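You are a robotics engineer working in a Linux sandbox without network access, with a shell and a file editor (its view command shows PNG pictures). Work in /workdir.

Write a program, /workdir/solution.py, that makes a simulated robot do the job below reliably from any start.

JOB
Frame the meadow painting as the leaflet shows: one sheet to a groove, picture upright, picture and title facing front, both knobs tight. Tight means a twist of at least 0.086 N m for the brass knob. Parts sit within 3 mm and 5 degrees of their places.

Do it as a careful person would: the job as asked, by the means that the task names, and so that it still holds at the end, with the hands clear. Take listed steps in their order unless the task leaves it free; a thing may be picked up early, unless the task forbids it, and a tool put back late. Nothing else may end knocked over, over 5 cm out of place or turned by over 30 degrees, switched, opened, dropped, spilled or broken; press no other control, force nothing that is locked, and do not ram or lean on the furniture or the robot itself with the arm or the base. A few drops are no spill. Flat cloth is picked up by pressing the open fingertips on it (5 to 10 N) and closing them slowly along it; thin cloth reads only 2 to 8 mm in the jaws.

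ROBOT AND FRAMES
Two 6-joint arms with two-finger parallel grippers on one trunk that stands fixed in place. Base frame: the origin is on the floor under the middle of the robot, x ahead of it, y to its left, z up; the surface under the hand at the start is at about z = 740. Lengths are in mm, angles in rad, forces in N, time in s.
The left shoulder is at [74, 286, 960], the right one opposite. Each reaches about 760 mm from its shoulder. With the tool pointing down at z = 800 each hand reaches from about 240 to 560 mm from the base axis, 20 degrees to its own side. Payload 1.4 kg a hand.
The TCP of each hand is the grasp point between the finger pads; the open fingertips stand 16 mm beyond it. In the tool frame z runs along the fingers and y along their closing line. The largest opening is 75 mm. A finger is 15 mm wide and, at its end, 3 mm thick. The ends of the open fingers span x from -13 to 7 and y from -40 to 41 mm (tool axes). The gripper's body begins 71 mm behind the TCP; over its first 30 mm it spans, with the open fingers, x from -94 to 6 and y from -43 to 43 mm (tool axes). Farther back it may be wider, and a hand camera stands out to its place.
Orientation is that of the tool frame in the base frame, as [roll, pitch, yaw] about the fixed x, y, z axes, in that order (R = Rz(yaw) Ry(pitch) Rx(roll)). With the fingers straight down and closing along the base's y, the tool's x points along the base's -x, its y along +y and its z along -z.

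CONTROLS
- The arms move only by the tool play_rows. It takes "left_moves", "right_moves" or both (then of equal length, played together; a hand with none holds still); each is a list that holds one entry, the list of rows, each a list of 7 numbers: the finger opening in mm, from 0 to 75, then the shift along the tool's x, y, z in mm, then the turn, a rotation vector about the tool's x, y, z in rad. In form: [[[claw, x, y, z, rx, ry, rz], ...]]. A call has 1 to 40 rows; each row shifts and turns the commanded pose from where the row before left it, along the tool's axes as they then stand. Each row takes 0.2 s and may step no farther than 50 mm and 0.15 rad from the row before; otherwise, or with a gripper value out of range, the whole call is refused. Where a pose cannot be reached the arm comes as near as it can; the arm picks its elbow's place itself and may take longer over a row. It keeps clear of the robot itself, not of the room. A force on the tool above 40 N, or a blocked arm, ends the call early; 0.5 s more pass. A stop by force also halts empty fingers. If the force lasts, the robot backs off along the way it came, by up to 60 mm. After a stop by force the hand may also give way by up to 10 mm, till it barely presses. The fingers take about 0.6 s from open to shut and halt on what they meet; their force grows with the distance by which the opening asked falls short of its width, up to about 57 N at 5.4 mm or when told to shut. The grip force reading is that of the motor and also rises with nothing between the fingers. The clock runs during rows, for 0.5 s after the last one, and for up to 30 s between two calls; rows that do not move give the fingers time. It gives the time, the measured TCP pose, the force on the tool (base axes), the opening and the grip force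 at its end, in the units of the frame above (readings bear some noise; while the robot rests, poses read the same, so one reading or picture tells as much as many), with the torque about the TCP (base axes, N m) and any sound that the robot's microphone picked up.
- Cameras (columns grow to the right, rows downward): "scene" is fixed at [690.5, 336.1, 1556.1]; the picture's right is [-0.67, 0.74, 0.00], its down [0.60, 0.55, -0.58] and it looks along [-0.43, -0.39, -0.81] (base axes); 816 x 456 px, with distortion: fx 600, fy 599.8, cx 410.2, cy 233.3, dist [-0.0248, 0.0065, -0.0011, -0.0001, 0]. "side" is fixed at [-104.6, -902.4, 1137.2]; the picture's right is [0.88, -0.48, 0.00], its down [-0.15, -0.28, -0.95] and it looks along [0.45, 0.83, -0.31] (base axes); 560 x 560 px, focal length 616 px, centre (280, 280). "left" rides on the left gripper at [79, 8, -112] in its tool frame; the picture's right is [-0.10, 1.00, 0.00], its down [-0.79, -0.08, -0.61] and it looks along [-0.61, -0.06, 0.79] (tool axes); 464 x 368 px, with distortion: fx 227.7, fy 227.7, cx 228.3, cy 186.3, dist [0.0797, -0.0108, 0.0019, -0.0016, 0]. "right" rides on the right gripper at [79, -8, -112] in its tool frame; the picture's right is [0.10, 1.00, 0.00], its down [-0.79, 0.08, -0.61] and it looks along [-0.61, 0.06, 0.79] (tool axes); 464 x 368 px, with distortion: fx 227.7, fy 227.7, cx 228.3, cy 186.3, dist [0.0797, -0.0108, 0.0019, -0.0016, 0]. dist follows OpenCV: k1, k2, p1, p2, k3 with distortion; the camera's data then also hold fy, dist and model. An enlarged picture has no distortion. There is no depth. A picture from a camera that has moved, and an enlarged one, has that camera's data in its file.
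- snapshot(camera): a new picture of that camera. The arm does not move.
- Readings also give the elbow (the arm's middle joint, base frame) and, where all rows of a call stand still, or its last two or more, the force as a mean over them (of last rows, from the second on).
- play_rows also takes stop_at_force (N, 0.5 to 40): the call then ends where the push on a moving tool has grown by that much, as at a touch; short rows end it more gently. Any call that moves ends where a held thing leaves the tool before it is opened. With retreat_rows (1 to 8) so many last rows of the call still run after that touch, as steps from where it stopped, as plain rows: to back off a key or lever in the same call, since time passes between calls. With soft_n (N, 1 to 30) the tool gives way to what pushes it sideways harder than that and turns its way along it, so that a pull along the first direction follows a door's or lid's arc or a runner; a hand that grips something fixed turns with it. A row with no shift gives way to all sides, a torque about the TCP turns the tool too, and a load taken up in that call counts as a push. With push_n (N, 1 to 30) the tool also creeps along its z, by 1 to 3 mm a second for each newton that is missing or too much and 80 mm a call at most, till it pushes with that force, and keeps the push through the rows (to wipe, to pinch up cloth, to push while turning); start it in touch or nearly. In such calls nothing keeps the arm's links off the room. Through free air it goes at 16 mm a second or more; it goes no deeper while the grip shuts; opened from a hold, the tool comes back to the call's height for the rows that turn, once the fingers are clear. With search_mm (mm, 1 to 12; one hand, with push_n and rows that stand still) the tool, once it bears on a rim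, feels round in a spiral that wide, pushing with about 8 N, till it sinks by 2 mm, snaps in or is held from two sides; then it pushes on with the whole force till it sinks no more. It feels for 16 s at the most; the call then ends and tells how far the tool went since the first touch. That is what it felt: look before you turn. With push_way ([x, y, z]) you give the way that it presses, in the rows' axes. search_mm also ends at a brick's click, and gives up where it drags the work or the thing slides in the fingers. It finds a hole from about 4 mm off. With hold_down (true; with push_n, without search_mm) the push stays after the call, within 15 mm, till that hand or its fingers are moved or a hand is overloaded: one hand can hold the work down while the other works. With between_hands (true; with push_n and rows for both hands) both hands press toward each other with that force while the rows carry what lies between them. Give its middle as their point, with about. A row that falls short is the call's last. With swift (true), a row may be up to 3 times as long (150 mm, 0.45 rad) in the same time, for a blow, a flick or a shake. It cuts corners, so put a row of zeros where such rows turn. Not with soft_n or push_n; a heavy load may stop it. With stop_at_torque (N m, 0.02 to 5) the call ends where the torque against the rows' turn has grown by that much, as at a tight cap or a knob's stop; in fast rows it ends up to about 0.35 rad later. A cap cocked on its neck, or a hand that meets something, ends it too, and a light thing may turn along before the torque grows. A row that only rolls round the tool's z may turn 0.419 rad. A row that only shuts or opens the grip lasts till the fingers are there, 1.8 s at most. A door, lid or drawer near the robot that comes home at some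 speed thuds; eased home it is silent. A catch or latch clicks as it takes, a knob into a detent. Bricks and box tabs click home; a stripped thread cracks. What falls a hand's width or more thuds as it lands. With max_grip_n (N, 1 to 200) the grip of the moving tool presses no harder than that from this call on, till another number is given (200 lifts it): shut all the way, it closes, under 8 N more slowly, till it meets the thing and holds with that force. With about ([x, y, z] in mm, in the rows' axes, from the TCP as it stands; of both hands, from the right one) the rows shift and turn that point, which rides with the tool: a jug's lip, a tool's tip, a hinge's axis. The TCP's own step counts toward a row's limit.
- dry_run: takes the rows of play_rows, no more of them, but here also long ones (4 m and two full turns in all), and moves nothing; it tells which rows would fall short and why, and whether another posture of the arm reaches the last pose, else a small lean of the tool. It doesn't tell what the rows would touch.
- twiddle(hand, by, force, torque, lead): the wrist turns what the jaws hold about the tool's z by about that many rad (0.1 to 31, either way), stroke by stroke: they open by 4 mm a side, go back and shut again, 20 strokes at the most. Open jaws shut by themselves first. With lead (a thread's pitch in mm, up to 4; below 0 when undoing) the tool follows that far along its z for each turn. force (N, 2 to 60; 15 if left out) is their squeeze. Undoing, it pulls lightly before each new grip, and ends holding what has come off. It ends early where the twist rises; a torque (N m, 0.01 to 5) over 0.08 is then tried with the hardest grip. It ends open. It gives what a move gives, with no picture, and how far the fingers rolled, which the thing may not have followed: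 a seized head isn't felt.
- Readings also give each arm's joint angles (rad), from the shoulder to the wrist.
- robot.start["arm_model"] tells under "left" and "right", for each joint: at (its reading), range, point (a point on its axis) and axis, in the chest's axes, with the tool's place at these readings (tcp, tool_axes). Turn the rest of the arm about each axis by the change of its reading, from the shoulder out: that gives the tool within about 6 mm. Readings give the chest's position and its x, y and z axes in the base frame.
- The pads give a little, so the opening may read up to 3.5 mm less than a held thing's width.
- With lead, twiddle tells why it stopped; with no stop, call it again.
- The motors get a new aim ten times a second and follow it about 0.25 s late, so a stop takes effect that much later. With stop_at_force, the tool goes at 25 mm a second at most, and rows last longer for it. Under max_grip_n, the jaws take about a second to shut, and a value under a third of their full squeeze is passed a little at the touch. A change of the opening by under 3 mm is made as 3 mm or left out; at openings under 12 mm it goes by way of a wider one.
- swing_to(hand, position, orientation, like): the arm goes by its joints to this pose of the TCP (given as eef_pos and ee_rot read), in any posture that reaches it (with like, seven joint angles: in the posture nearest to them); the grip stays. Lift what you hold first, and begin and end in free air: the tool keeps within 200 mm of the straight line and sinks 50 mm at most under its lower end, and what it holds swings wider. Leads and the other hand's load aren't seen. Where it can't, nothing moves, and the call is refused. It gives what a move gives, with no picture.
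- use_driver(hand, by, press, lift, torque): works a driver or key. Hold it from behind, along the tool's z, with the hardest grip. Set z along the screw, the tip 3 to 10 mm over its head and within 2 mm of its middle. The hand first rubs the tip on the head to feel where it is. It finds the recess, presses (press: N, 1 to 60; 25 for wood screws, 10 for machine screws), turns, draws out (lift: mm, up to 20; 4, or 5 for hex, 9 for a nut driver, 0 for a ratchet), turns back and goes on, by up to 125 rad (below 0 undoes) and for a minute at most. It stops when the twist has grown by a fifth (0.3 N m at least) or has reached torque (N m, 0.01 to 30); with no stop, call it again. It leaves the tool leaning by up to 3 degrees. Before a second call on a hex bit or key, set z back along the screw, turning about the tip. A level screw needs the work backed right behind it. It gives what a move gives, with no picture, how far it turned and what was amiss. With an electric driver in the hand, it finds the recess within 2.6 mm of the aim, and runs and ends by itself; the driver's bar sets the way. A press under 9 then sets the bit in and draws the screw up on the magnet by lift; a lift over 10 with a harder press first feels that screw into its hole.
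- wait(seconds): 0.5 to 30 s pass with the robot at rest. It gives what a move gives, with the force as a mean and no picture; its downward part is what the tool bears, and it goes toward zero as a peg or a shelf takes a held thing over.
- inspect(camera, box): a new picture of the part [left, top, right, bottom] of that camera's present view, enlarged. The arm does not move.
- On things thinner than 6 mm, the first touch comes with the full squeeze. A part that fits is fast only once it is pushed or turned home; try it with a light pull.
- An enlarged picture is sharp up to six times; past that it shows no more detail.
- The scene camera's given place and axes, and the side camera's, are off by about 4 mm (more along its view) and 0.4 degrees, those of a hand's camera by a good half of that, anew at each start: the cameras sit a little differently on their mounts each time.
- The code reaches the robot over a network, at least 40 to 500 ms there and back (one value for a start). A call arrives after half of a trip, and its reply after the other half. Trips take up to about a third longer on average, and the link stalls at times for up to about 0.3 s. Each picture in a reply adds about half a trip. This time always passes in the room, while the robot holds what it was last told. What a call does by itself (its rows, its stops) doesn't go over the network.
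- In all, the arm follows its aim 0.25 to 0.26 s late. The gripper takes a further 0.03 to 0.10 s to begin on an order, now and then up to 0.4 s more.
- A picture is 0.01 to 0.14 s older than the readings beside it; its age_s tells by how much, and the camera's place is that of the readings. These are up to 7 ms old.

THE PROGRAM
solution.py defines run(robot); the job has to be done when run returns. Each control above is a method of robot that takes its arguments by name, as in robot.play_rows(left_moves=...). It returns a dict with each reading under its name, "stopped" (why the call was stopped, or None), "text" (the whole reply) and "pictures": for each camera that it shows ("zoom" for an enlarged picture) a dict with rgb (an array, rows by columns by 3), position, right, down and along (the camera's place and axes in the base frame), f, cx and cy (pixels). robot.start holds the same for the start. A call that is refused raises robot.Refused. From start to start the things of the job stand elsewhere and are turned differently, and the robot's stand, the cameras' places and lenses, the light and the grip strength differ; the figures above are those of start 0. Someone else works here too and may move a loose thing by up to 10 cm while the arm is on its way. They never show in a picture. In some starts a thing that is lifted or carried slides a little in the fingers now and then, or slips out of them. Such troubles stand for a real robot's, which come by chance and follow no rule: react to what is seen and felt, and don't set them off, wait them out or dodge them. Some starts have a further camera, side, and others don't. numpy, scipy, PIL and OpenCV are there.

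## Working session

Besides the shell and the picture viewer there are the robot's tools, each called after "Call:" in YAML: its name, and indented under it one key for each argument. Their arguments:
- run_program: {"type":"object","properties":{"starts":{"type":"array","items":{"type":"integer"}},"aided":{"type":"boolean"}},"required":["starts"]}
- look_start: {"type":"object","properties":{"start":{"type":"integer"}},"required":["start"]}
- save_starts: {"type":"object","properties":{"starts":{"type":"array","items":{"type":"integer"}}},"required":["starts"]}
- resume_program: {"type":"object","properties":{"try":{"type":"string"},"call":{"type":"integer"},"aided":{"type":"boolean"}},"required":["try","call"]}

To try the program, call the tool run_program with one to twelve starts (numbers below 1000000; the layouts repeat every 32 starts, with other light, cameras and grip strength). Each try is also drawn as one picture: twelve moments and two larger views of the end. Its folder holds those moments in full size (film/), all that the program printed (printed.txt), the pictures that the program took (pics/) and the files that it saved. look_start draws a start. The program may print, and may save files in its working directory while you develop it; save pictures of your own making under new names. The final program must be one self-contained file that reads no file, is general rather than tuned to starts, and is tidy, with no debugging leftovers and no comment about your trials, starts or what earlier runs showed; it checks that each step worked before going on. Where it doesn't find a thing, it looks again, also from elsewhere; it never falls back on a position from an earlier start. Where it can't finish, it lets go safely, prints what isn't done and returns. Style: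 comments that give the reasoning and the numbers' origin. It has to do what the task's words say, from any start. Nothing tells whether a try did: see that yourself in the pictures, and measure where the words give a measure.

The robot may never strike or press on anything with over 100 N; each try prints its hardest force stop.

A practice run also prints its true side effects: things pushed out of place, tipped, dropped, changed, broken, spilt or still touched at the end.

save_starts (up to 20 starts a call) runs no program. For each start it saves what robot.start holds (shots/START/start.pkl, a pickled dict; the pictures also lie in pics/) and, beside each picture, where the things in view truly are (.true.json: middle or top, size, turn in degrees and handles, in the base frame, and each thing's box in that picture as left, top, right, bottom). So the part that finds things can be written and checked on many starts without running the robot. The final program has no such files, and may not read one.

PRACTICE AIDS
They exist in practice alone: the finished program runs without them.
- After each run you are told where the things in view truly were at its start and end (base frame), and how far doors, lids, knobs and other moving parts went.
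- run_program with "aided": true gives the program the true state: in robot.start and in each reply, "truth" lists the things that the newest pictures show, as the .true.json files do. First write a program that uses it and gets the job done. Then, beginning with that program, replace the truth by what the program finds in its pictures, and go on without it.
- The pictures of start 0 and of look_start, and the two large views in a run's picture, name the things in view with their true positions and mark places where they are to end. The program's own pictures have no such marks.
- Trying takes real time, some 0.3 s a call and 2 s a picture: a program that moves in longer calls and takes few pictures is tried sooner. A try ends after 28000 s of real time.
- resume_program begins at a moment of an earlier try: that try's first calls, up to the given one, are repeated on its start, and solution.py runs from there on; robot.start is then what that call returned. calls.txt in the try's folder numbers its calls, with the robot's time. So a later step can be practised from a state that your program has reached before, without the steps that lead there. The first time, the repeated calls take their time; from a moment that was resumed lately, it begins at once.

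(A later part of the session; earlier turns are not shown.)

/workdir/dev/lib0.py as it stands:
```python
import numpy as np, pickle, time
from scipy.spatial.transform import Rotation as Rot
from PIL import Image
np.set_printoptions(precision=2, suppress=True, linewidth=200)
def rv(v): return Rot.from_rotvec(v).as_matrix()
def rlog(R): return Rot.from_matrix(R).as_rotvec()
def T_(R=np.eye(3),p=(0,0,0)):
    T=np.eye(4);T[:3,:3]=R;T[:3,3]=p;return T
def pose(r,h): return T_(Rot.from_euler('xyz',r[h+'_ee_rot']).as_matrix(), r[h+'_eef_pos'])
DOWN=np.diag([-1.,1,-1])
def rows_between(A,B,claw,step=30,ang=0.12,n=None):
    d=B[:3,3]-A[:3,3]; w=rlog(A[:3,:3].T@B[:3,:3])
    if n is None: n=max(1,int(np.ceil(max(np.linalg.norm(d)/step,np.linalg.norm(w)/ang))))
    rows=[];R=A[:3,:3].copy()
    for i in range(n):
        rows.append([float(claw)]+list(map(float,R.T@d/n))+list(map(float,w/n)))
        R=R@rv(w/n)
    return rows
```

```bash
cd /workdir; cut -c1-220 runs/004_start0/printed.txt
```

```text
zero t 0.8 d [ 0.1 -0.1  0. ] rot [ 0.   -0.   -0.11] F [-0.5, -0.2, -0.1] [-0.03, 0.01, -0.01] None [] 0.45
time_s: 0.8
left_eef_pos: [269.6, 45.4, 986.3]
left_ee_rot: [-3.14, 0.005, 3.139]
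left_contact_force: [-0.6, -0.5, -0.4]
left_mean force: [-0.2, -0.08, -0.09]
left_ft_torque: [0.0, -0.03, 0.02]
left_gripper_width: 74.9
left_grip_force: 0.2
left_joint angles: [0.789, 0.333, 0.0, 1.407, 1.395, 1.573, 0.785]
left_elbow: [134.9, 223.9, 1209.0]
right_eef_pos: [278.9, -184.3, 1018.8]
right_ee_rot: [3.136, 0.002, 3.138]
right_contact_force: [-0.5, -0.2, -0.1]
right_mean force: [0.37, -0.12, -0.13]
right_ft_torque: [-0.03, 0.01, -0.01]
right_gripper_width: 74.9
right_grip_force: 0.0
right_joint angles: [0.412, 0.063, 0.0, 1.607, 1.468, 1.566, 0.414]
right_elbow: [93.0, -284.8, 1222.9]
right joints allow a turn about the tool's z of: [1.571, -2.618]
chest position: [0.1, 0.0, 960.1]
chest axes: [[1.0, 0.0, 0.0], [0.0, 1.0, 0.0], [0.0, 0.0, 1.0]]
dict_keys(['stopped', 'text', 'time_s', 'left_eef_pos', 'left_ee_rot', 'left_contact_force', 'left_mean force', 'left_ft_torque', 'left_gripper_width', 'left_grip_force', 'left_joint angles', 'left_elbow', 'right_eef_pos
zero t 1.7 d [ 0.1 -0.1  0. ] rot [ 0.   -0.   -0.11] F [0.8, 0.1, 0.6] [-0.01, 0.01, 0.03] None [] 0.43
x+1 t 2.5 d [ 0.3 -0.2 -0.1] rot [ 0.   -0.   -0.11] F [-1.3, -0.1, -1.1] [0.01, 0.01, 0.05] None [] 0.43
x+1 t 3.3 d [ 0.6 -0.4 -0.2] rot [ 0.   -0.   -0.11] F [-2.0, -0.7, -1.2] [-0.02, 0.01, 0.0] None [] 0.42
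x+1 t 4.2 d [ 2.5  0.  -0.2] rot [ 0.   -0.   -0.11] F [-1.2, -0.9, -1.3] [0.0, -0.01, -0.05] None [] 0.41
x+1 t 5.0 d [ 3.   0.  -0.2] rot [ 0.   -0.   -0.11] F [-2.2, -1.1, -1.6] [-0.02, 0.01, -0.02] None [] 0.42
x+1 t 5.8 d [ 3.3  0.2 -0.4] rot [ 0.06 -0.   -0.11] F [-1.5, 0.1, -1.1] [-0.01, 0.03, 0.0] None [] 0.44
x+1 t 6.6 d [ 4.6  0.5 -0.2] rot [ 0.06 -0.11 -0.11] F [-1.1, -0.3, -0.3] [0.0, 0.04, -0.03] None [] 0.68
x+1 t 7.5 d [ 5.6  0.2 -0.2] rot [ 0.06 -0.11 -0.11] F [-1.5, 0.3, -0.3] [0.01, -0.05, 0.0] None [] 0.43
x+1 t 8.4 d [7.6 0.6 0. ] rot [ 0.06 -0.17 -0.11] F [-0.1, 0.7, -0.7] [0.01, -0.02, 0.0] None [] 0.48
x+1 t 9.2 d [ 8.6  1.  -0.4] rot [ 0.06 -0.17  0.  ] F [-2.3, 0.1, -0.5] [0.0, 0.0, 0.01] None [] 0.41
x+1 t 10.1 d [ 8.9  0.6 -0.4] rot [ 0.06 -0.17 -0.11] F [-3.6, -0.5, -1.3] [0.02, -0.01, -0.02] None [] 0.42
x-1 t 10.9 d [8.6 1.1 0.8] rot [ 0.06 -0.17  0.  ] F [-1.5, -1.2, -1.3] [0.04, -0.01, -0.02] None [] 0.39
x-1 t 11.8 d [8.6 1.1 0.9] rot [ 0.06 -0.17  0.  ] F [1.1, 1.2, 1.2] [-0.01, -0.04, 0.0] None [] 0.62
x-1 t 12.6 d [ 6.9  0.8 -0.7] rot [ 0.    0.11 -0.  ] F [1.8, 0.4, 0.7] [0.01, -0.01, 0.03] None [] 0.43
x-1 t 13.4 d [ 6.1  1.1 -0.1] rot [-0.    0.11  0.18] F [4.4, 1.5, 2.1] [0.03, -0.06, 0.06] None [] 0.4
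x-1 t 14.3 d [ 6.   0.8 -1. ] rot [ 0.    0.23 -0.  ] F [1.3, -0.1, -0.1] [0.02, 0.02, -0.06] None [] 0.39
x-1 t 15.1 d [ 4.7  0.2 -0.6] rot [ 0.    0.11 -0.  ] F [0.8, 0.7, 1.5] [0.0, 0.02, 0.02] None [] 0.43
x-1 t 15.9 d [ 3.7  0.3 -0.7] rot [ 0.    0.11 -0.  ] F [3.6, 0.7, 1.8] [-0.01, 0.03, 0.01] None [] 0.44
x-1 t 16.8 d [ 2.2 -0.1 -1.3] rot [ 0.    0.11 -0.  ] F [1.1, 1.3, 0.9] [-0.02, 0.04, 0.01] None [] 0.43
x-1 t 17.6 d [ 2.   0.3 -1.3] rot [ 0.    0.23 -0.  ] F [1.0, 0.1, 0.3] [0.0, -0.03, -0.01] None [] 0.68
x-1 t 18.4 d [ 1.5  0.1 -0.8] rot [ 0.    0.11 -0.  ] F [1.2, 0.9, 0.4] [0.02, 0.01, 0.01] None [] 0.43
y+1 t 19.2 d [ 1.2  1.2 -0.6] rot [ 0.    0.11 -0.  ] F [1.3, -0.1, 0.4] [-0.01, -0.02, 0.02] None [] 0.41
y+1 t 20.1 d [ 1.2  1.2 -0.6] rot [ 0.    0.11 -0.  ] F [0.4, -0.1, -0.2] [0.0, -0.02, 0.01] None [] 0.43
y+1 t 20.9 d [ 0.5  2.3 -0.6] rot [ 0.    0.11 -0.  ] F [0.5, 0.5, -0.2] [0.02, 0.02, 0.04] None [] 0.4
y+1 t 21.7 d [ 0.4  2.5 -0.6] rot [ 0.    0.11 -0.  ] F [0.7, -0.7, -1.2] [0.01, -0.01, 0.01] None [] 0.41
y+1 t 22.5 d [ 0.6  3.4 -0.4] rot [0.06 0.06 0.  ] F [3.2, 0.9, 2.5] [0.03, -0.01, 0.03] None [] 0.44
y+1 t 23.3 d [ 0.2  4.9 -0.4] rot [0.06 0.06 0.  ] F [0.1, -0.9, -0.7] [0.02, -0.02, 0.01] None [] 0.74
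y+1 t 24.1 d [ 0.   5.4 -0.4] rot [0.06 0.06 0.  ] F [-0.4, -0.8, -0.1] [-0.02, 0.0, 0.0] None [] 0.42
y+1 t 25.0 d [0.1 7.3 0.3] rot [0.06 0.06 0.  ] F [-0.4, -1.9, -3.3] [0.04, -0.05, 0.08] None [] 0.44
y-1 t 25.8 d [0.6 6.1 0. ] rot [ 0.06 -0.   -0.23] F [-1.4, -1.0, -0.8] [0.03, -0.01, -0.06] None [] 0.4
y-1 t 26.6 d [0.7 5.7 0.1] rot [ 0.06 -0.   -0.23] F [3.3, 1.9, 2.4] [0.01, 0.01, -0.06] None [] 0.4
y-1 t 27.4 d [0.5 5.9 0.1] rot [ 0.06 -0.   -0.11] F [0.9, 0.7, 0.1] [-0.02, -0.02, -0.02] None [] 0.43
y-1 t 28.2 d [0.7 5.5 0.2] rot [ 0.06 -0.   -0.11] F [1.0, 0.1, -0.1] [-0.02, -0.02, 0.01] None [] 0.43
y-1 t 29.1 d [0.9 5.  0.2] rot [ 0.06 -0.   -0.11] F [0.2, 0.7, 0.4] [-0.04, 0.0, -0.05] None [] 0.72
y-1 t 29.9 d [1. 3. 0.] rot [ 0.    0.11 -0.11] F [1.1, 1.5, 0.6] [0.03, -0.02, -0.06] None [] 0.43
y-1 t 30.7 d [ 0.4  1.8 -0.7] rot [ 0.    0.23 -0.11] F [1.7, 1.2, 2.5] [-0.02, 0.0, -0.02] None [] 0.42
y-1 t 31.6 d [ 0.5  0.9 -1.3] rot [ 0.    0.23 -0.11] F [3.0, 2.2, 0.7] [0.01, 0.03, -0.02] None [] 0.43
z+1 t 32.4 d [-0.2  1.  -0.9] rot [-0.11  0.4   0.  ] F [-1.1, 0.3, -0.5] [-0.01, 0.02, -0.01] None [] 0.41
z+1 t 33.2 d [-0.1  0.8  0.6] rot [-0.11  0.23 -0.  ] F [-0.2, 0.4, 0.0] [-0.02, 0.01, -0.02] None [] 0.41
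z+1 t 34.0 d [-0.5  0.7  1.1] rot [-0.11  0.23 -0.  ] F [1.0, 0.4, -0.4] [0.0, 0.01, 0.05] None [] 0.42
z+1 t 34.9 d [0.2 0.7 1.9] rot [-0.06  0.11 -0.  ] F [-0.5, -1.0, -1.1] [0.03, -0.01, -0.03] None [] 0.72
z+1 t 35.7 d [-0.2  0.8  4.1] rot [-0.06  0.11 -0.  ] F [-0.3, -0.3, -1.2] [0.02, -0.03, 0.03] None [] 0.39
z+1 t 36.5 d [-0.8 -0.2  4.5] rot [-0.11  0.23 -0.  ] F [-0.4, 0.8, -1.5] [0.01, -0.02, -0.03] None [] 0.41
z+1 t 37.6 d [-1.4  0.9  5.2] rot [-0.11  0.34  0.18] F [-1.2, -0.7, -3.2] [0.03, -0.06, 0.04] None [] 0.52
z+1 t 38.4 d [ 0.  -0.1  6.4] rot [ 0.    0.11 -0.  ] F [-1.4, -0.9, -1.7] [0.01, -0.01, -0.05] None [] 0.47
z-1 t 39.2 d [-0.3  0.6  6.2] rot [0. 0. 0.] F [0.3, 1.2, 0.1] [-0.01, 0.02, -0.02] None [] 0.49
z-1 t 40.1 d [-0.3  0.6  6.2] rot [0. 0. 0.] F [0.8, 0.1, -0.2] [0.03, 0.0, 0.0] None [] 0.71
z-1 t 40.9 d [0.  0.6 5.5] rot [-0.   -0.    0.06] F [0.6, 1.1, 1.0] [-0.03, -0.01, 0.02] None [] 0.42
z-1 t 41.7 d [0.  0.8 4.1] rot [-0.   -0.    0.06] F [1.3, 0.9, 1.6] [-0.01, 0.04, 0.01] None [] 0.44
z-1 t 42.5 d [-0.2  0.8  3.5] rot [0.   0.11 0.06] F [0.7, 1.0, 0.4] [0.03, -0.01, 0.04] None [] 0.5
z-1 t 43.3 d [-0.2  0.7  1.4] rot [0.   0.11 0.06] F [0.7, 1.0, 0.1] [0.0, 0.02, 0.01] None [] 0.43
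z-1 t 44.2 d [-0.2  0.7  1.4] rot [0.   0.11 0.06] F [0.5, 0.1, 0.8] [0.01, -0.01, 0.0] None [] 0.41
z-1 t 45.0 d [0.4 0.8 0.4] rot [0.   0.11 0.06] F [0.7, 1.1, 1.2] [-0.02, 0.05, 0.03] None [] 0.43
x+100 t 46.6 d [93.8  4.  -2. ] rot [ 0.97 -2.98  0.03] F [-1.4, 0.0, -1.5] [0.09, -0.27, 0.0] None [] 1.14
zero t 47.5 d [93.8  4.  -2.1] rot [ 0.97 -2.98  0.03] F [-1.5, 0.4, -2.5] [0.07, -0.3, -0.01] None [] 0.43
zero t 48.3 d [93.8  4.  -2.1] rot [ 0.97 -2.98  0.03] F [-0.3, -0.4, -1.5] [0.06, -0.27, -0.05] None [] 0.41
x-100 t 49.9 d [-17.2  -1.5  -1.1] rot [ 0.    0.23 -0.  ] F [3.0, 1.1, 1.3] [-0.02, 0.03, 0.02] None [] 0.84
zero t 50.7 d [-17.3  -1.3  -1.1] rot [ 0.    0.23 -0.  ] F [2.5, 0.8, 0.7] [-0.01, 0.03, 0.02] None [] 0.41
z+100 t 51.8 d [-13.4   1.8  16.4] rot [ 0.69 -1.32  0.01] F [-0.6, -0.9, -1.5] [0.07, -0.12, 0.0] None [] 0.81
zero t 52.6 d [-13.4   1.8  16.3] rot [ 0.69 -1.32  0.01] F [-1.4, -0.2, -0.6] [0.03, -0.1, 0.04] None [] 0.44
z-100 t 54.2 d [-16.9   0.8 -80.6] rot [ 0.29 -0.34  0.  ] F [-1.2, -1.3, 0.5] [-0.01, 0.01, 0.03] None [] 0.81
zero t 55.0 d [-16.9   0.6 -80.5] rot [ 0.29 -0.34  0.  ] F [-0.1, 0.1, 0.8] [0.03, 0.02, 0.02] None [] 0.41
time_s: 57.6
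left_eef_pos: [269.6, 45.4, 986.2]
left_ee_rot: [-3.14, 0.004, 3.139]
left_contact_force: [0.0, 1.1, 0.8]
left_mean force: [-0.02, -0.06, -0.11]
left_ft_torque: [-0.01, 0.0, 0.01]
left_gripper_width: 74.9
left_grip_force: 0.0
left_joint angles: [0.789, 0.333, 0.0, 1.408, 1.395, 1.573, 0.785]
left_elbow: [134.9, 223.9, 1209.0]
right_eef_pos: [261.8, -183.6, 938.2]
right_ee_rot: [3.131, 0.008, 3.14]
right_contact_force: [-0.6, -0.8, -0.4]
right_mean force: [-0.14, -0.5, 0.29]
right_ft_torque: [0.01, 0.0, 0.04]
right_gripper_width: 74.9
right_grip_force: 0.0
right_joint angles: [0.438, 0.003, 0.0, 1.988, 1.138, 1.566, 0.44]
right_elbow: [79.1, -290.9, 1224.0]
chest position: [0.1, 0.0, 960.1]
chest axes: [[1.0, 0.0, 0.0], [0.0, 1.0, 0.0], [0.0, 0.0, 1.0]]
{'stopped': None, 'text': 'right hand would fall short: row 1 (row 1: joint 4 at its end (1 is at the shoulder); short by 285.0 mm and 0.0 rad; no clear posture reaches the last pose from here)', 'right hand would fall s
taken dict_keys(['stopped', 'text', 'taken', 'truth', 'pictures'])
```

```bash
cd /workdir; cat >> dev/lib0.py <<'EOF'
J=[0,1,3,4,5,6]
class Kin:
    def __init__(s,start,h):
        m=start['arm_model'][h]
        C=T_(np.array(start['chest axes']).T,start['chest position'])
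        s.at=np.array(m['at'])[J]; s.lim=np.array(m['range'])[J]
        s.pt=np.array(m['point'])[J]@C[:3,:3].T+C[:3,3]
        ax=np.array(m['axis'])[J]@C[:3,:3].T; s.ax=ax/np.linalg.norm(ax,axis=1)[:,None]
        U,_,V=np.linalg.svd(np.array(m['tool_axes']).T)
        s.T0=C@T_(U@V,m['tcp'])
    def chain(s,q):
        T=np.eye(4);P=[];A=[]
        for p,a,d in zip(s.pt,s.ax,np.asarray(q)-s.at):
            P.append(T[:3,:3]@p+T[:3,3]);A.append(T[:3,:3]@a)
            R=rv(a*d);T=T@T_(R,p-R@p)
        return T@s.T0,np.array(P),np.array(A)
    def fk(s,q): return s.chain(q)[0]
    def ik(s,G,q,it=40):
        q=np.array(q,float)
        for _ in range(it):
            T,P,A=s.chain(q)
            e=np.r_[(G[:3,3]-T[:3,3])/200,rlog(G[:3,:3]@T[:3,:3].T)]
            if np.abs(e).max()<1e-5: break
            Jm=np.vstack([np.cross(A,T[:3,3]-P).T/200,A.T])
            d=np.linalg.solve(Jm.T@Jm+1e-4*np.eye(6),Jm.T@e)
            q+=d*min(1,0.4/np.abs(d).max())
        ok=np.abs(e).max()<1e-3
        return q,(min((q-s.lim[:,0]).min(),(s.lim[:,1]-q).min()) if ok else -9)
def Rx(d): return rv([np.radians(d),0,0])
def Ry(d): return rv([0,np.radians(d),0])
def Rz(d): return rv([0,0,np.radians(d)])
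EOF
cat > dev/t1.py <<'EOF'
exec(open('dev/lib0.py').read())
s=pickle.load(open('shots/0/start.pkl','rb'))
K={h:Kin(s,h) for h in ('left','right')}
print(K['right'].fk(np.array([0.438, 0.003, 1.988, 1.138, 1.566, 0.44]))[:3,3])
for h in K:
  for foot in [(380,-136),(545,-140),(460,77),(420,50),(510,0)]:
    for yaw in (-90,0,90):
      out=[]
      for tilt in (0,15,30,45,60):
        sg=1 if h=='right' else -1
        R=Rx(sg*tilt)@Rz(yaw)@DOWN
        zs=[];q=K[h].at.copy()
        for z in range(800,1250,10):
            q1,m=K[h].ik(T_(R,(*foot,z)),q)
            if m>0.03: zs.append(z)
            if m>-9:q=q1
        out.append((min(zs),max(zs)) if zs else None)
      print(h,foot,yaw,out)
EOF
python3 dev/t1.py
```

```text
[ 262.05 -183.82  938.25]
left (380, -136) -90 [None, (800, 820), (800, 970), (800, 1060), (800, 1150)]
left (380, -136) 0 [None, (800, 850), (800, 980), (800, 1070), (800, 1160)]
left (380, -136) 90 [None, None, None, None, None]
left (545, -140) -90 [None, None, None, None, (800, 870)]
left (545, -140) 0 [None, None, None, None, None]
left (545, -140) 90 [None, None, None, None, None]
left (460, 77) -90 [(800, 920), (800, 970), (800, 1020), (800, 1070), (800, 1120)]
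left (460, 77) 0 [(800, 890), (800, 950), (800, 1000), (800, 1050), (800, 1100)]
left (460, 77) 90 [(800, 960), (800, 1010), (800, 1060), (800, 1110), (800, 1170)]
left (420, 50) -90 [(800, 940), (800, 990), (800, 1050), (800, 1100), (800, 1160)]
left (420, 50) 0 [(800, 920), (800, 980), (800, 1040), (800, 1090), (800, 1160)]
left (420, 50) 90 [None, (800, 1040), (800, 1090), (800, 1150), (800, 1210)]
left (510, 0) -90 [None, None, (800, 920), (800, 990), (800, 1070)]
left (510, 0) 0 [None, None, (800, 860), (800, 950), (800, 1030)]
left (510, 0) 90 [None, (800, 940), (800, 1010), (800, 1080), None]
right (380, -136) -90 [(800, 1010), (800, 1050), (800, 1080), (800, 1110), (800, 1140)]
right (380, -136) 0 [(800, 990), (800, 1020), (800, 1060), (800, 1080), (800, 1110)]
right (380, -136) 90 [(800, 1000), (800, 1030), (800, 1060), (800, 1090), (800, 1120)]
right (545, -140) -90 [(800, 890), (800, 930), (800, 960), (800, 1000), (800, 1020)]
right (545, -140) 0 [None, None, (800, 830), (800, 870), (800, 910)]
right (545, -140) 90 [(800, 820), (800, 880), (800, 920), (800, 960), (800, 990)]
right (460, 77) -90 [None, None, None, None, None]
right (460, 77) 0 [None, None, (800, 900), (800, 1000), (800, 1090)]
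right (460, 77) 90 [None, None, (800, 920), (800, 1020), (800, 1100)]
right (420, 50) -90 [None, None, None, None, None]
right (420, 50) 0 [None, (800, 920), (800, 1010), (800, 1080), (800, 1160)]
right (420, 50) 90 [None, (800, 920), (800, 1010), (800, 1080), (800, 1150)]
right (510, 0) -90 [None, (800, 940), (800, 1010), (800, 1080), None]
right (510, 0) 0 [None, None, (800, 860), (800, 950), (800, 1030)]
right (510, 0) 90 [None, None, (800, 920), (800, 990), (800, 1070)]
```

```bash
cd /workdir; cat >> dev/lib0.py <<'EOF'
def project(pic,P):
    P=np.atleast_2d(P)-pic['position']
    x=P@pic['right']/(P@pic['along']);y=P@pic['down']/(P@pic['along'])
    if 'dist' in pic:
        k1,k2,p1,p2,k3=pic['dist'];r2=x*x+y*y;s=1+k1*r2+k2*r2*r2+k3*r2**3
        x,y=x*s+2*p1*x*y+p2*(r2+2*x*x),y*s+p1*(r2+2*y*y)+2*p2*x*y
    return np.c_[pic['f']*x+pic['cx'],pic.get('fy',pic['f'])*y+pic['cy']]
class Bot:
    def __init__(s,robot):
        s.robot=robot;s.r=robot.start;s.K={h:Kin(robot.start,h) for h in ('left','right')}
        s.cmd={h:pose(s.r,h) for h in s.K};s.claw={h:75 for h in s.K};s.log=[]
        s.cam={}
        for h in s.K:
            p=robot.start['pictures'][h]
            s.cam[h]=(np.linalg.inv(pose(s.r,h))@T_(np.c_[p['right'],p['down'],p['along']],p['position']),{k:v for k,v in p.items() if k!='rgb'})
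    def q(s,h): return np.array(s.r[h+'_joint angles'])[J]
    def T(s,h): return pose(s.r,h)
    def move(s,h,G,claw=None,step=30,ang=0.12,hold=0,**k):
        if claw is not None: s.claw[h]=claw
        q,m=s.K[h].ik(G,s.q(h))
        if m<0.0: print('UNREACHABLE',h,G[:3,3],q,m); return None
        rows=rows_between(s.cmd[h],G,s.claw[h],step,ang)+[[float(s.claw[h]),0,0,0,0,0,0]]*hold
        for i in range(0,len(rows),40):
            s.r=s.robot.play_rows(**{h+'_moves':[rows[i:i+40]]},**k)
        s.cmd[h]=G.copy()
        if s.r['stopped']: print('stopped',s.r['stopped']); s.cmd[h]=s.T(h)
        return s.r
    def view(s,h):
        if h not in s.K: return s.robot.start['pictures'][h]
        C=s.T(h)@s.cam[h][0];p=dict(s.cam[h][1]);p.update(position=C[:3,3],right=C[:3,0],down=C[:3,1],along=C[:3,2]);return p
    def zoom(s,h,c,rad,tag=''):
        v=s.view(h);uv=project(v,np.array(c,float))[0];d=(np.array(c)-v['position'])@v['along'];w=rad*v['f']/d
        H,W=s.robot.start['pictures'][h]['rgb'].shape[:2]
        box=[int(max(0,uv[0]-w)),int(max(0,uv[1]-w*H/W)),int(min(W,uv[0]+w)),int(min(H,uv[1]+w*H/W))]
        try: r=s.robot.inspect(camera=h,box=box)
        except s.robot.Refused as e: print('refused',box,e);return None
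        p=r['pictures']['zoom'];s.log.append(dict(tag=tag,cam=h,pic=p,box=box,r={k:v for k,v in s.r.items() if k not in('pictures','text')},truth=r.get('truth')))
        return p
    def snap(s,h,tag=''):
        r=s.robot.snapshot(camera=h)
        p=r['pictures'][h];s.log.append(dict(tag=tag,cam=h,pic=p,r={k:v for k,v in s.r.items() if k not in('pictures','text')},truth=r.get('truth')))
        return p
    def save(s): pickle.dump(dict(start=s.robot.start,log=s.log),open('log.pkl','wb'))
EOF
cat dev/lib0.py > solution.py; cat >> solution.py <<'EOF'
def run(robot):
    b=Bot(robot)
    foot=(380,-136,762)
    b.move('left',T_(DOWN,(280,300,1000)))
    b.move('right',T_(DOWN,(420,-136,870)),hold=1)
    b.snap('right','a');b.zoom('right',foot,110,'foot')
    for dy in (-60,0,60): b.zoom('right',(385,-136+dy,762),40,'footd')
    b.move('right',T_(DOWN,(440,-136,960)),hold=1)
    b.zoom('right',foot,130,'foot')
    b.move('right',T_(Ry(-25)@DOWN,(300,-136,960)),hold=1)
    b.snap('right','a');b.zoom('right',foot,130,'foot')
    b.move('right',T_(Ry(-25)@DOWN,(330,-200,1030)),hold=1)
    b.snap('right','a');b.zoom('right',(427,-351,900),70,'up')
    b.move('right',T_(Ry(-10)@DOWN,(440,-290,1020)),hold=1)
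    b.snap('right','a');b.zoom('right',(427,-351,925),30,'uptop');b.zoom('right',(492,-307,755),70,'rail')
    b.move('right',T_(DOWN,(330,-290,1000)),hold=1)
    b.snap('right','a');b.zoom('right',(303,-353,772),45,'knob');b.zoom('right',(304,-481,772),90,'top');
    b.move('right',T_(DOWN,(270,-150,860)),hold=1)
    b.snap('right','a');b.zoom('right',(203,-118,752),45,'title')
    b.zoom('side',(427,-385,925),30,'uptop');b.zoom('side',(303,-353,772),30,'knob');b.zoom('side',(304,-481,772),90,'top')
    b.zoom('scene',(427,-385,925),30,'uptop');b.zoom('scene',(303,-353,772),30,'knob');b.zoom('scene',(492,-307,755),70,'rail')
    b.save()
EOF
cat > dev/mont.py <<'EOF'
import sys,pickle
from PIL import Image,ImageDraw
def mont(ims,out='m0.png',cols=3,w=None):
    ims=[Image.fromarray(i) if not isinstance(i,Image.Image) else i for i in ims]
    if w: ims=[i.resize((w,int(i.height*w/i.width)),Image.LANCZOS) for i in ims]
    cw=max(i.width for i in ims);ch=max(i.height for i in ims);rows=(len(ims)+cols-1)//cols
    W=Image.new('RGB',(cw*cols,ch*rows))
    for k,i in enumerate(ims): W.paste(i,((k%cols)*cw,(k//cols)*ch))
    W.save(out)
if __name__=='__main__':
    L=pickle.load(open(sys.argv[1]+'/log.pkl','rb'))['log']
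    idx=eval(sys.argv[2]) if len(sys.argv)>2 else range(len(L))
    ims=[]
    for k in idx:
        im=Image.fromarray(L[k]['pic']['rgb']);ImageDraw.Draw(im).text((3,3),f"{k} {L[k]['tag']}",fill=(255,0,0));ims.append(im)
    mont(ims,cols=int(sys.argv[3]) if len(sys.argv)>3 else 3)
EOF
```

```text
(no output)
```

Call:
run_program:
  starts: [0]
  aided: true

```text
start 0: the program ran to its end; ended at 18 s after 31 calls; force stops 0; side effects: none; picture: runs/005_start0/film.png
truly, at the start (base frame, mm): frame foot middle [380.0, -136.0, 751.0], turned -88.0 degrees; frame upright middle [427.0, -351.0, 845.0], turned -91.0 degrees; frame upright middle [425.0, -421.0, 845.0], turned -91.0 degrees; bottom rail middle [492.0, -307.0, 755.0], turned 71.0 degrees; top rail middle [304.0, -481.0, 771.0], turned -91.0 degrees; title block middle [203.0, -118.0, 752.0], turned -130.0 degrees; clear pane middle [322.0, 197.0, 823.0], turned -87.0 degrees; window mount middle [325.0, 57.0, 823.0], turned -87.0 degrees; meadow painting middle [424.0, 202.0, 823.0], turned -87.0 degrees; backing board middle [431.0, 62.0, 823.0], turned -87.0 degrees; brass knob middle [303.0, -331.0, 772.0], turned -91.0 degrees; brass knob middle [302.0, -376.0, 772.0], turned -91.0 degrees; sheet rack middle [374.0, 130.0, 755.0], turned -87.0 degrees; frame parts board middle [363.0, -437.0, 750.0], turned -91.0 degrees; frame leaflet middle [635.0, -140.0, 873.0], turned -90.0 degrees
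truly, at the end (base frame, mm): frame foot middle [380.0, -136.0, 751.0], turned -88.0 degrees; frame upright middle [427.0, -351.0, 845.0], turned -91.0 degrees; frame upright middle [425.0, -421.0, 845.0], turned -91.0 degrees; bottom rail middle [492.0, -307.0, 755.0], turned 71.0 degrees; top rail middle [304.0, -481.0, 771.0], turned -91.0 degrees; title block middle [203.0, -118.0, 752.0], turned -130.0 degrees; clear pane middle [322.0, 197.0, 823.0], turned -87.0 degrees; window mount middle [325.0, 57.0, 823.0], turned -87.0 degrees; meadow painting middle [424.0, 202.0, 823.0], turned -87.0 degrees; backing board middle [431.0, 62.0, 823.0], turned -87.0 degrees; brass knob middle [303.0, -331.0, 772.0], turned -91.0 degrees; brass knob middle [302.0, -376.0, 772.0], turned -91.0 degrees; frame parts board middle [363.0, -437.0, 750.0], turned -91.0 degrees; sheet rack middle [374.0, 130.0, 755.0], turned -87.0 degrees; frame leaflet middle [635.0, -140.0, 873.0], turned -90.0 degrees
UNREACHABLE right [ 440. -136.  960.] [0.37 0.8  0.79 1.55 1.57 0.37] -0.016090809647764548
```

```bash
cd /workdir; ls runs; python3 dev/mont.py runs/005_start0 "range(0,12)" 4
```

```text
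002_start0
003_start5
004_start0
005_start0
```

View /workdir/m0.png

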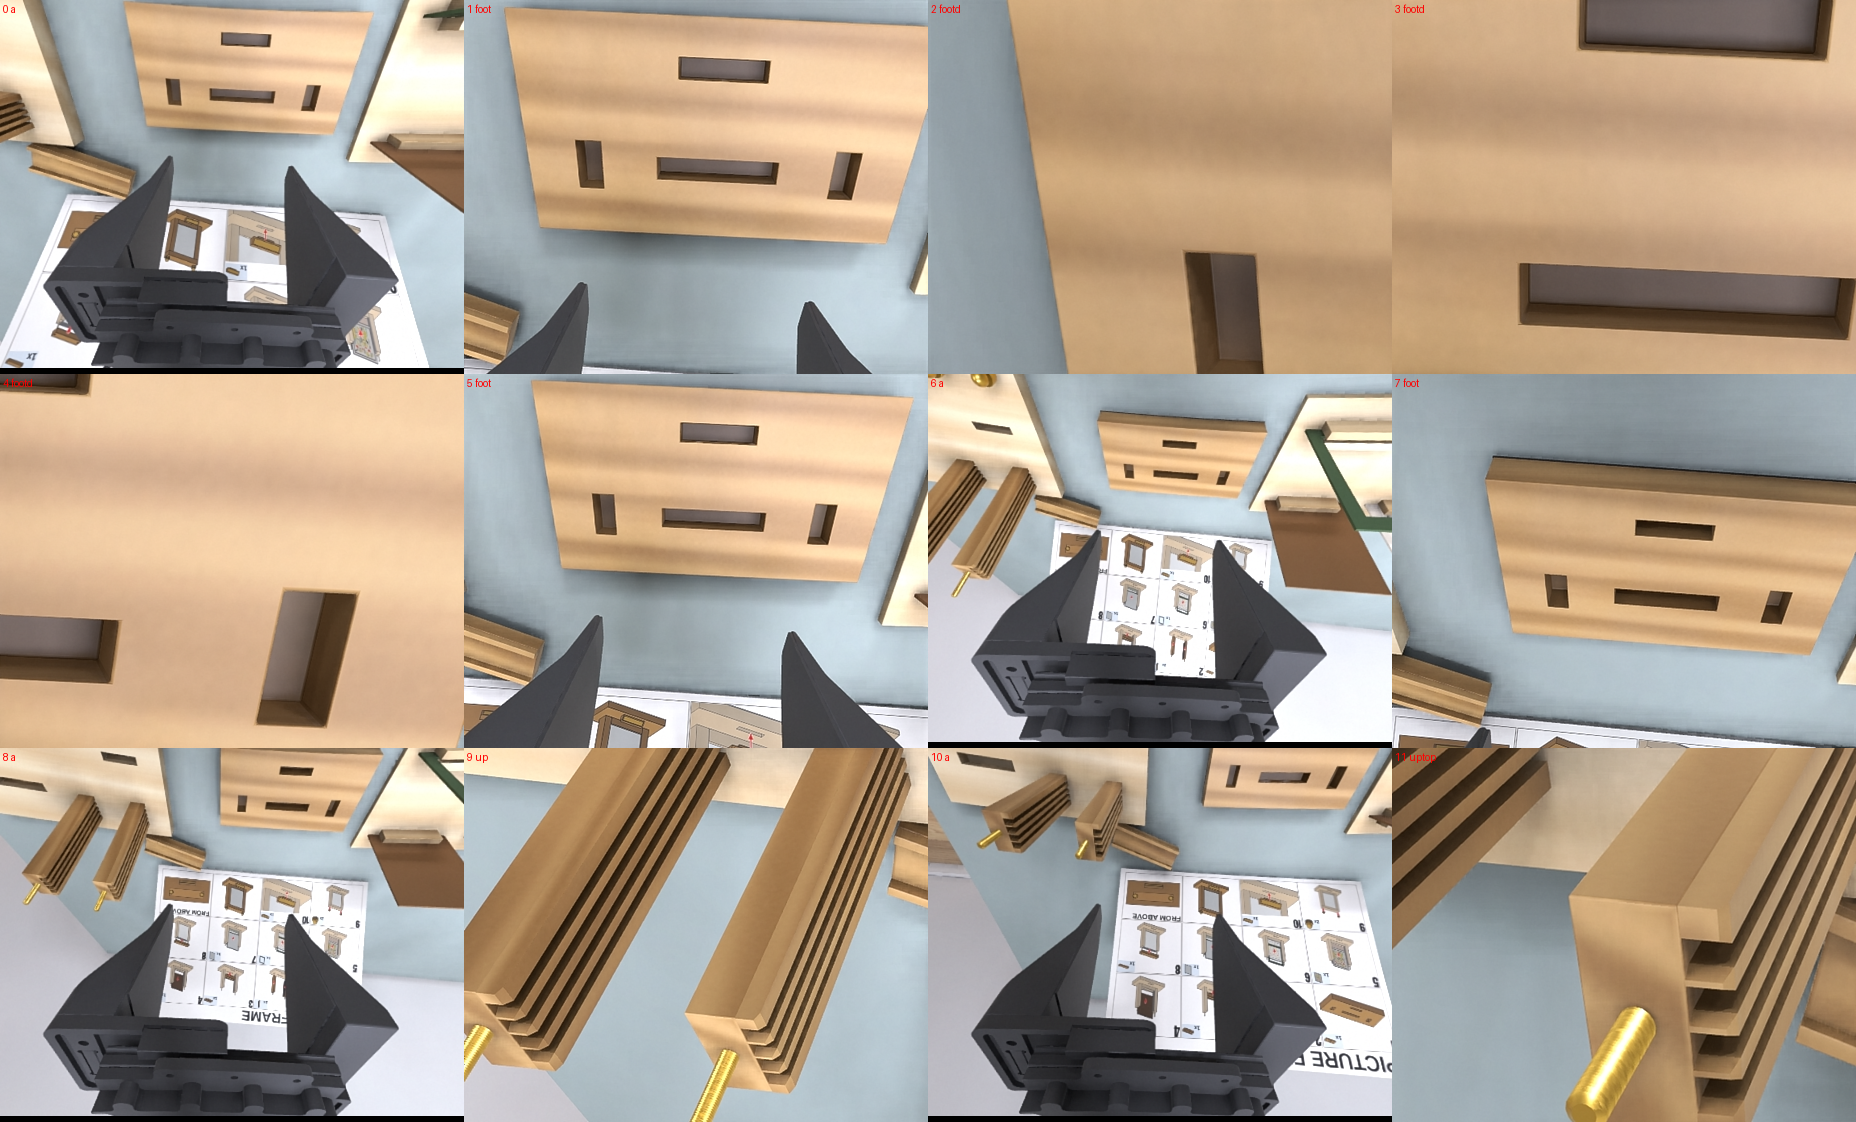

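```bash
cd /workdir; python3 dev/mont.py runs/005_start0 "[12,14,15,17,18,19,21,22,23]" 3; python3 - <<'EOF'
from PIL import Image
im=Image.open('/workdir/m0.png');print(im.size);im.resize((im.width*3//4,im.height*3//4),Image.LANCZOS).save('/workdir/m0.png')
EOF
```

```text
(2448, 1680)
```

View /workdir/m0.png

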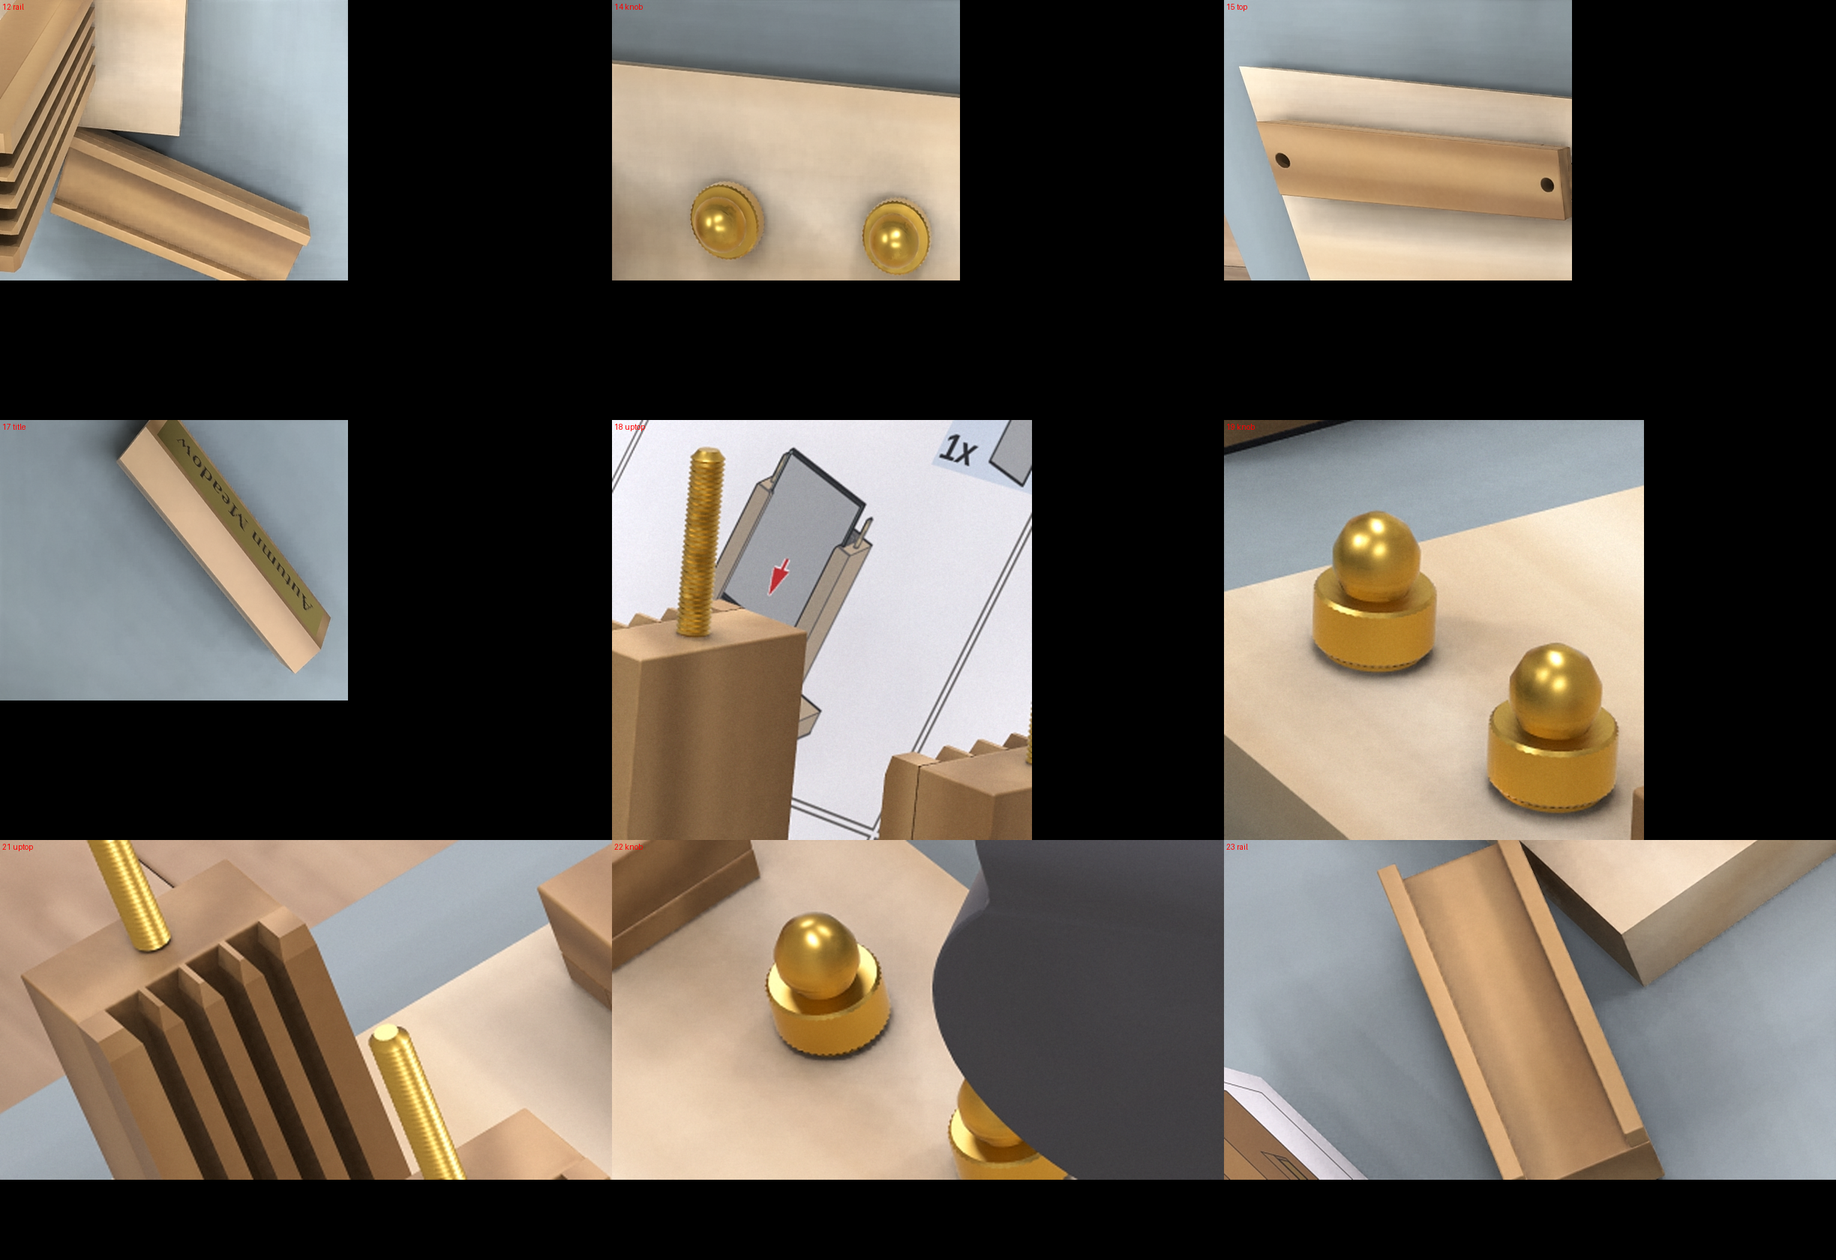

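```bash
cd /workdir
python3 - <<'EOF'
import pickle,sys
sys.path.insert(0,'dev')
from mont import mont
ims=[]
for i in range(20):
    s=pickle.load(open(f'shots/{i}/start.pkl','rb'))
    ims.append(s['pictures']['right']['rgb'][:260]);ims.append(s['pictures']['left']['rgb'][:260])
mont(ims,cols=6,w=300)
import cv2,numpy as np
H=cv2.getPerspectiveTransform(np.float32([(69,7),(448,24),(394,208),(98,194)]),np.float32([(-48,-95),(-48,95),(48,95),(48,-95)]))
P=np.float32([(593,494),(615,494),(616,534),(597,533),(662,509),(766,513),(764,531),(663,526),(681,422),(759,425),(758,444),(681,441),(813,504),(837,505),(828,545),(808,544)])-(464,374)
print(cv2.perspectiveTransform(P[None].astype(np.float32),H).round(1))
EOF
```

```text
[[[  3.2 -70.3]
  [  2.6 -57.5]
  [ 25.1 -58.6]
  [ 25.  -70.1]
  [  9.6 -30.4]
  [  9.1  30.4]
  [ 19.3  30.7]
  [ 19.1 -29.9]
  [-33.6 -20.3]
  [-33.8  20.5]
  [-25.3  21.1]
  [-25.  -20.1]
  [  3.1  56.5]
  [  3.   70.3]
  [ 25.7  70.5]
  [ 25.7  58.4]]]
```

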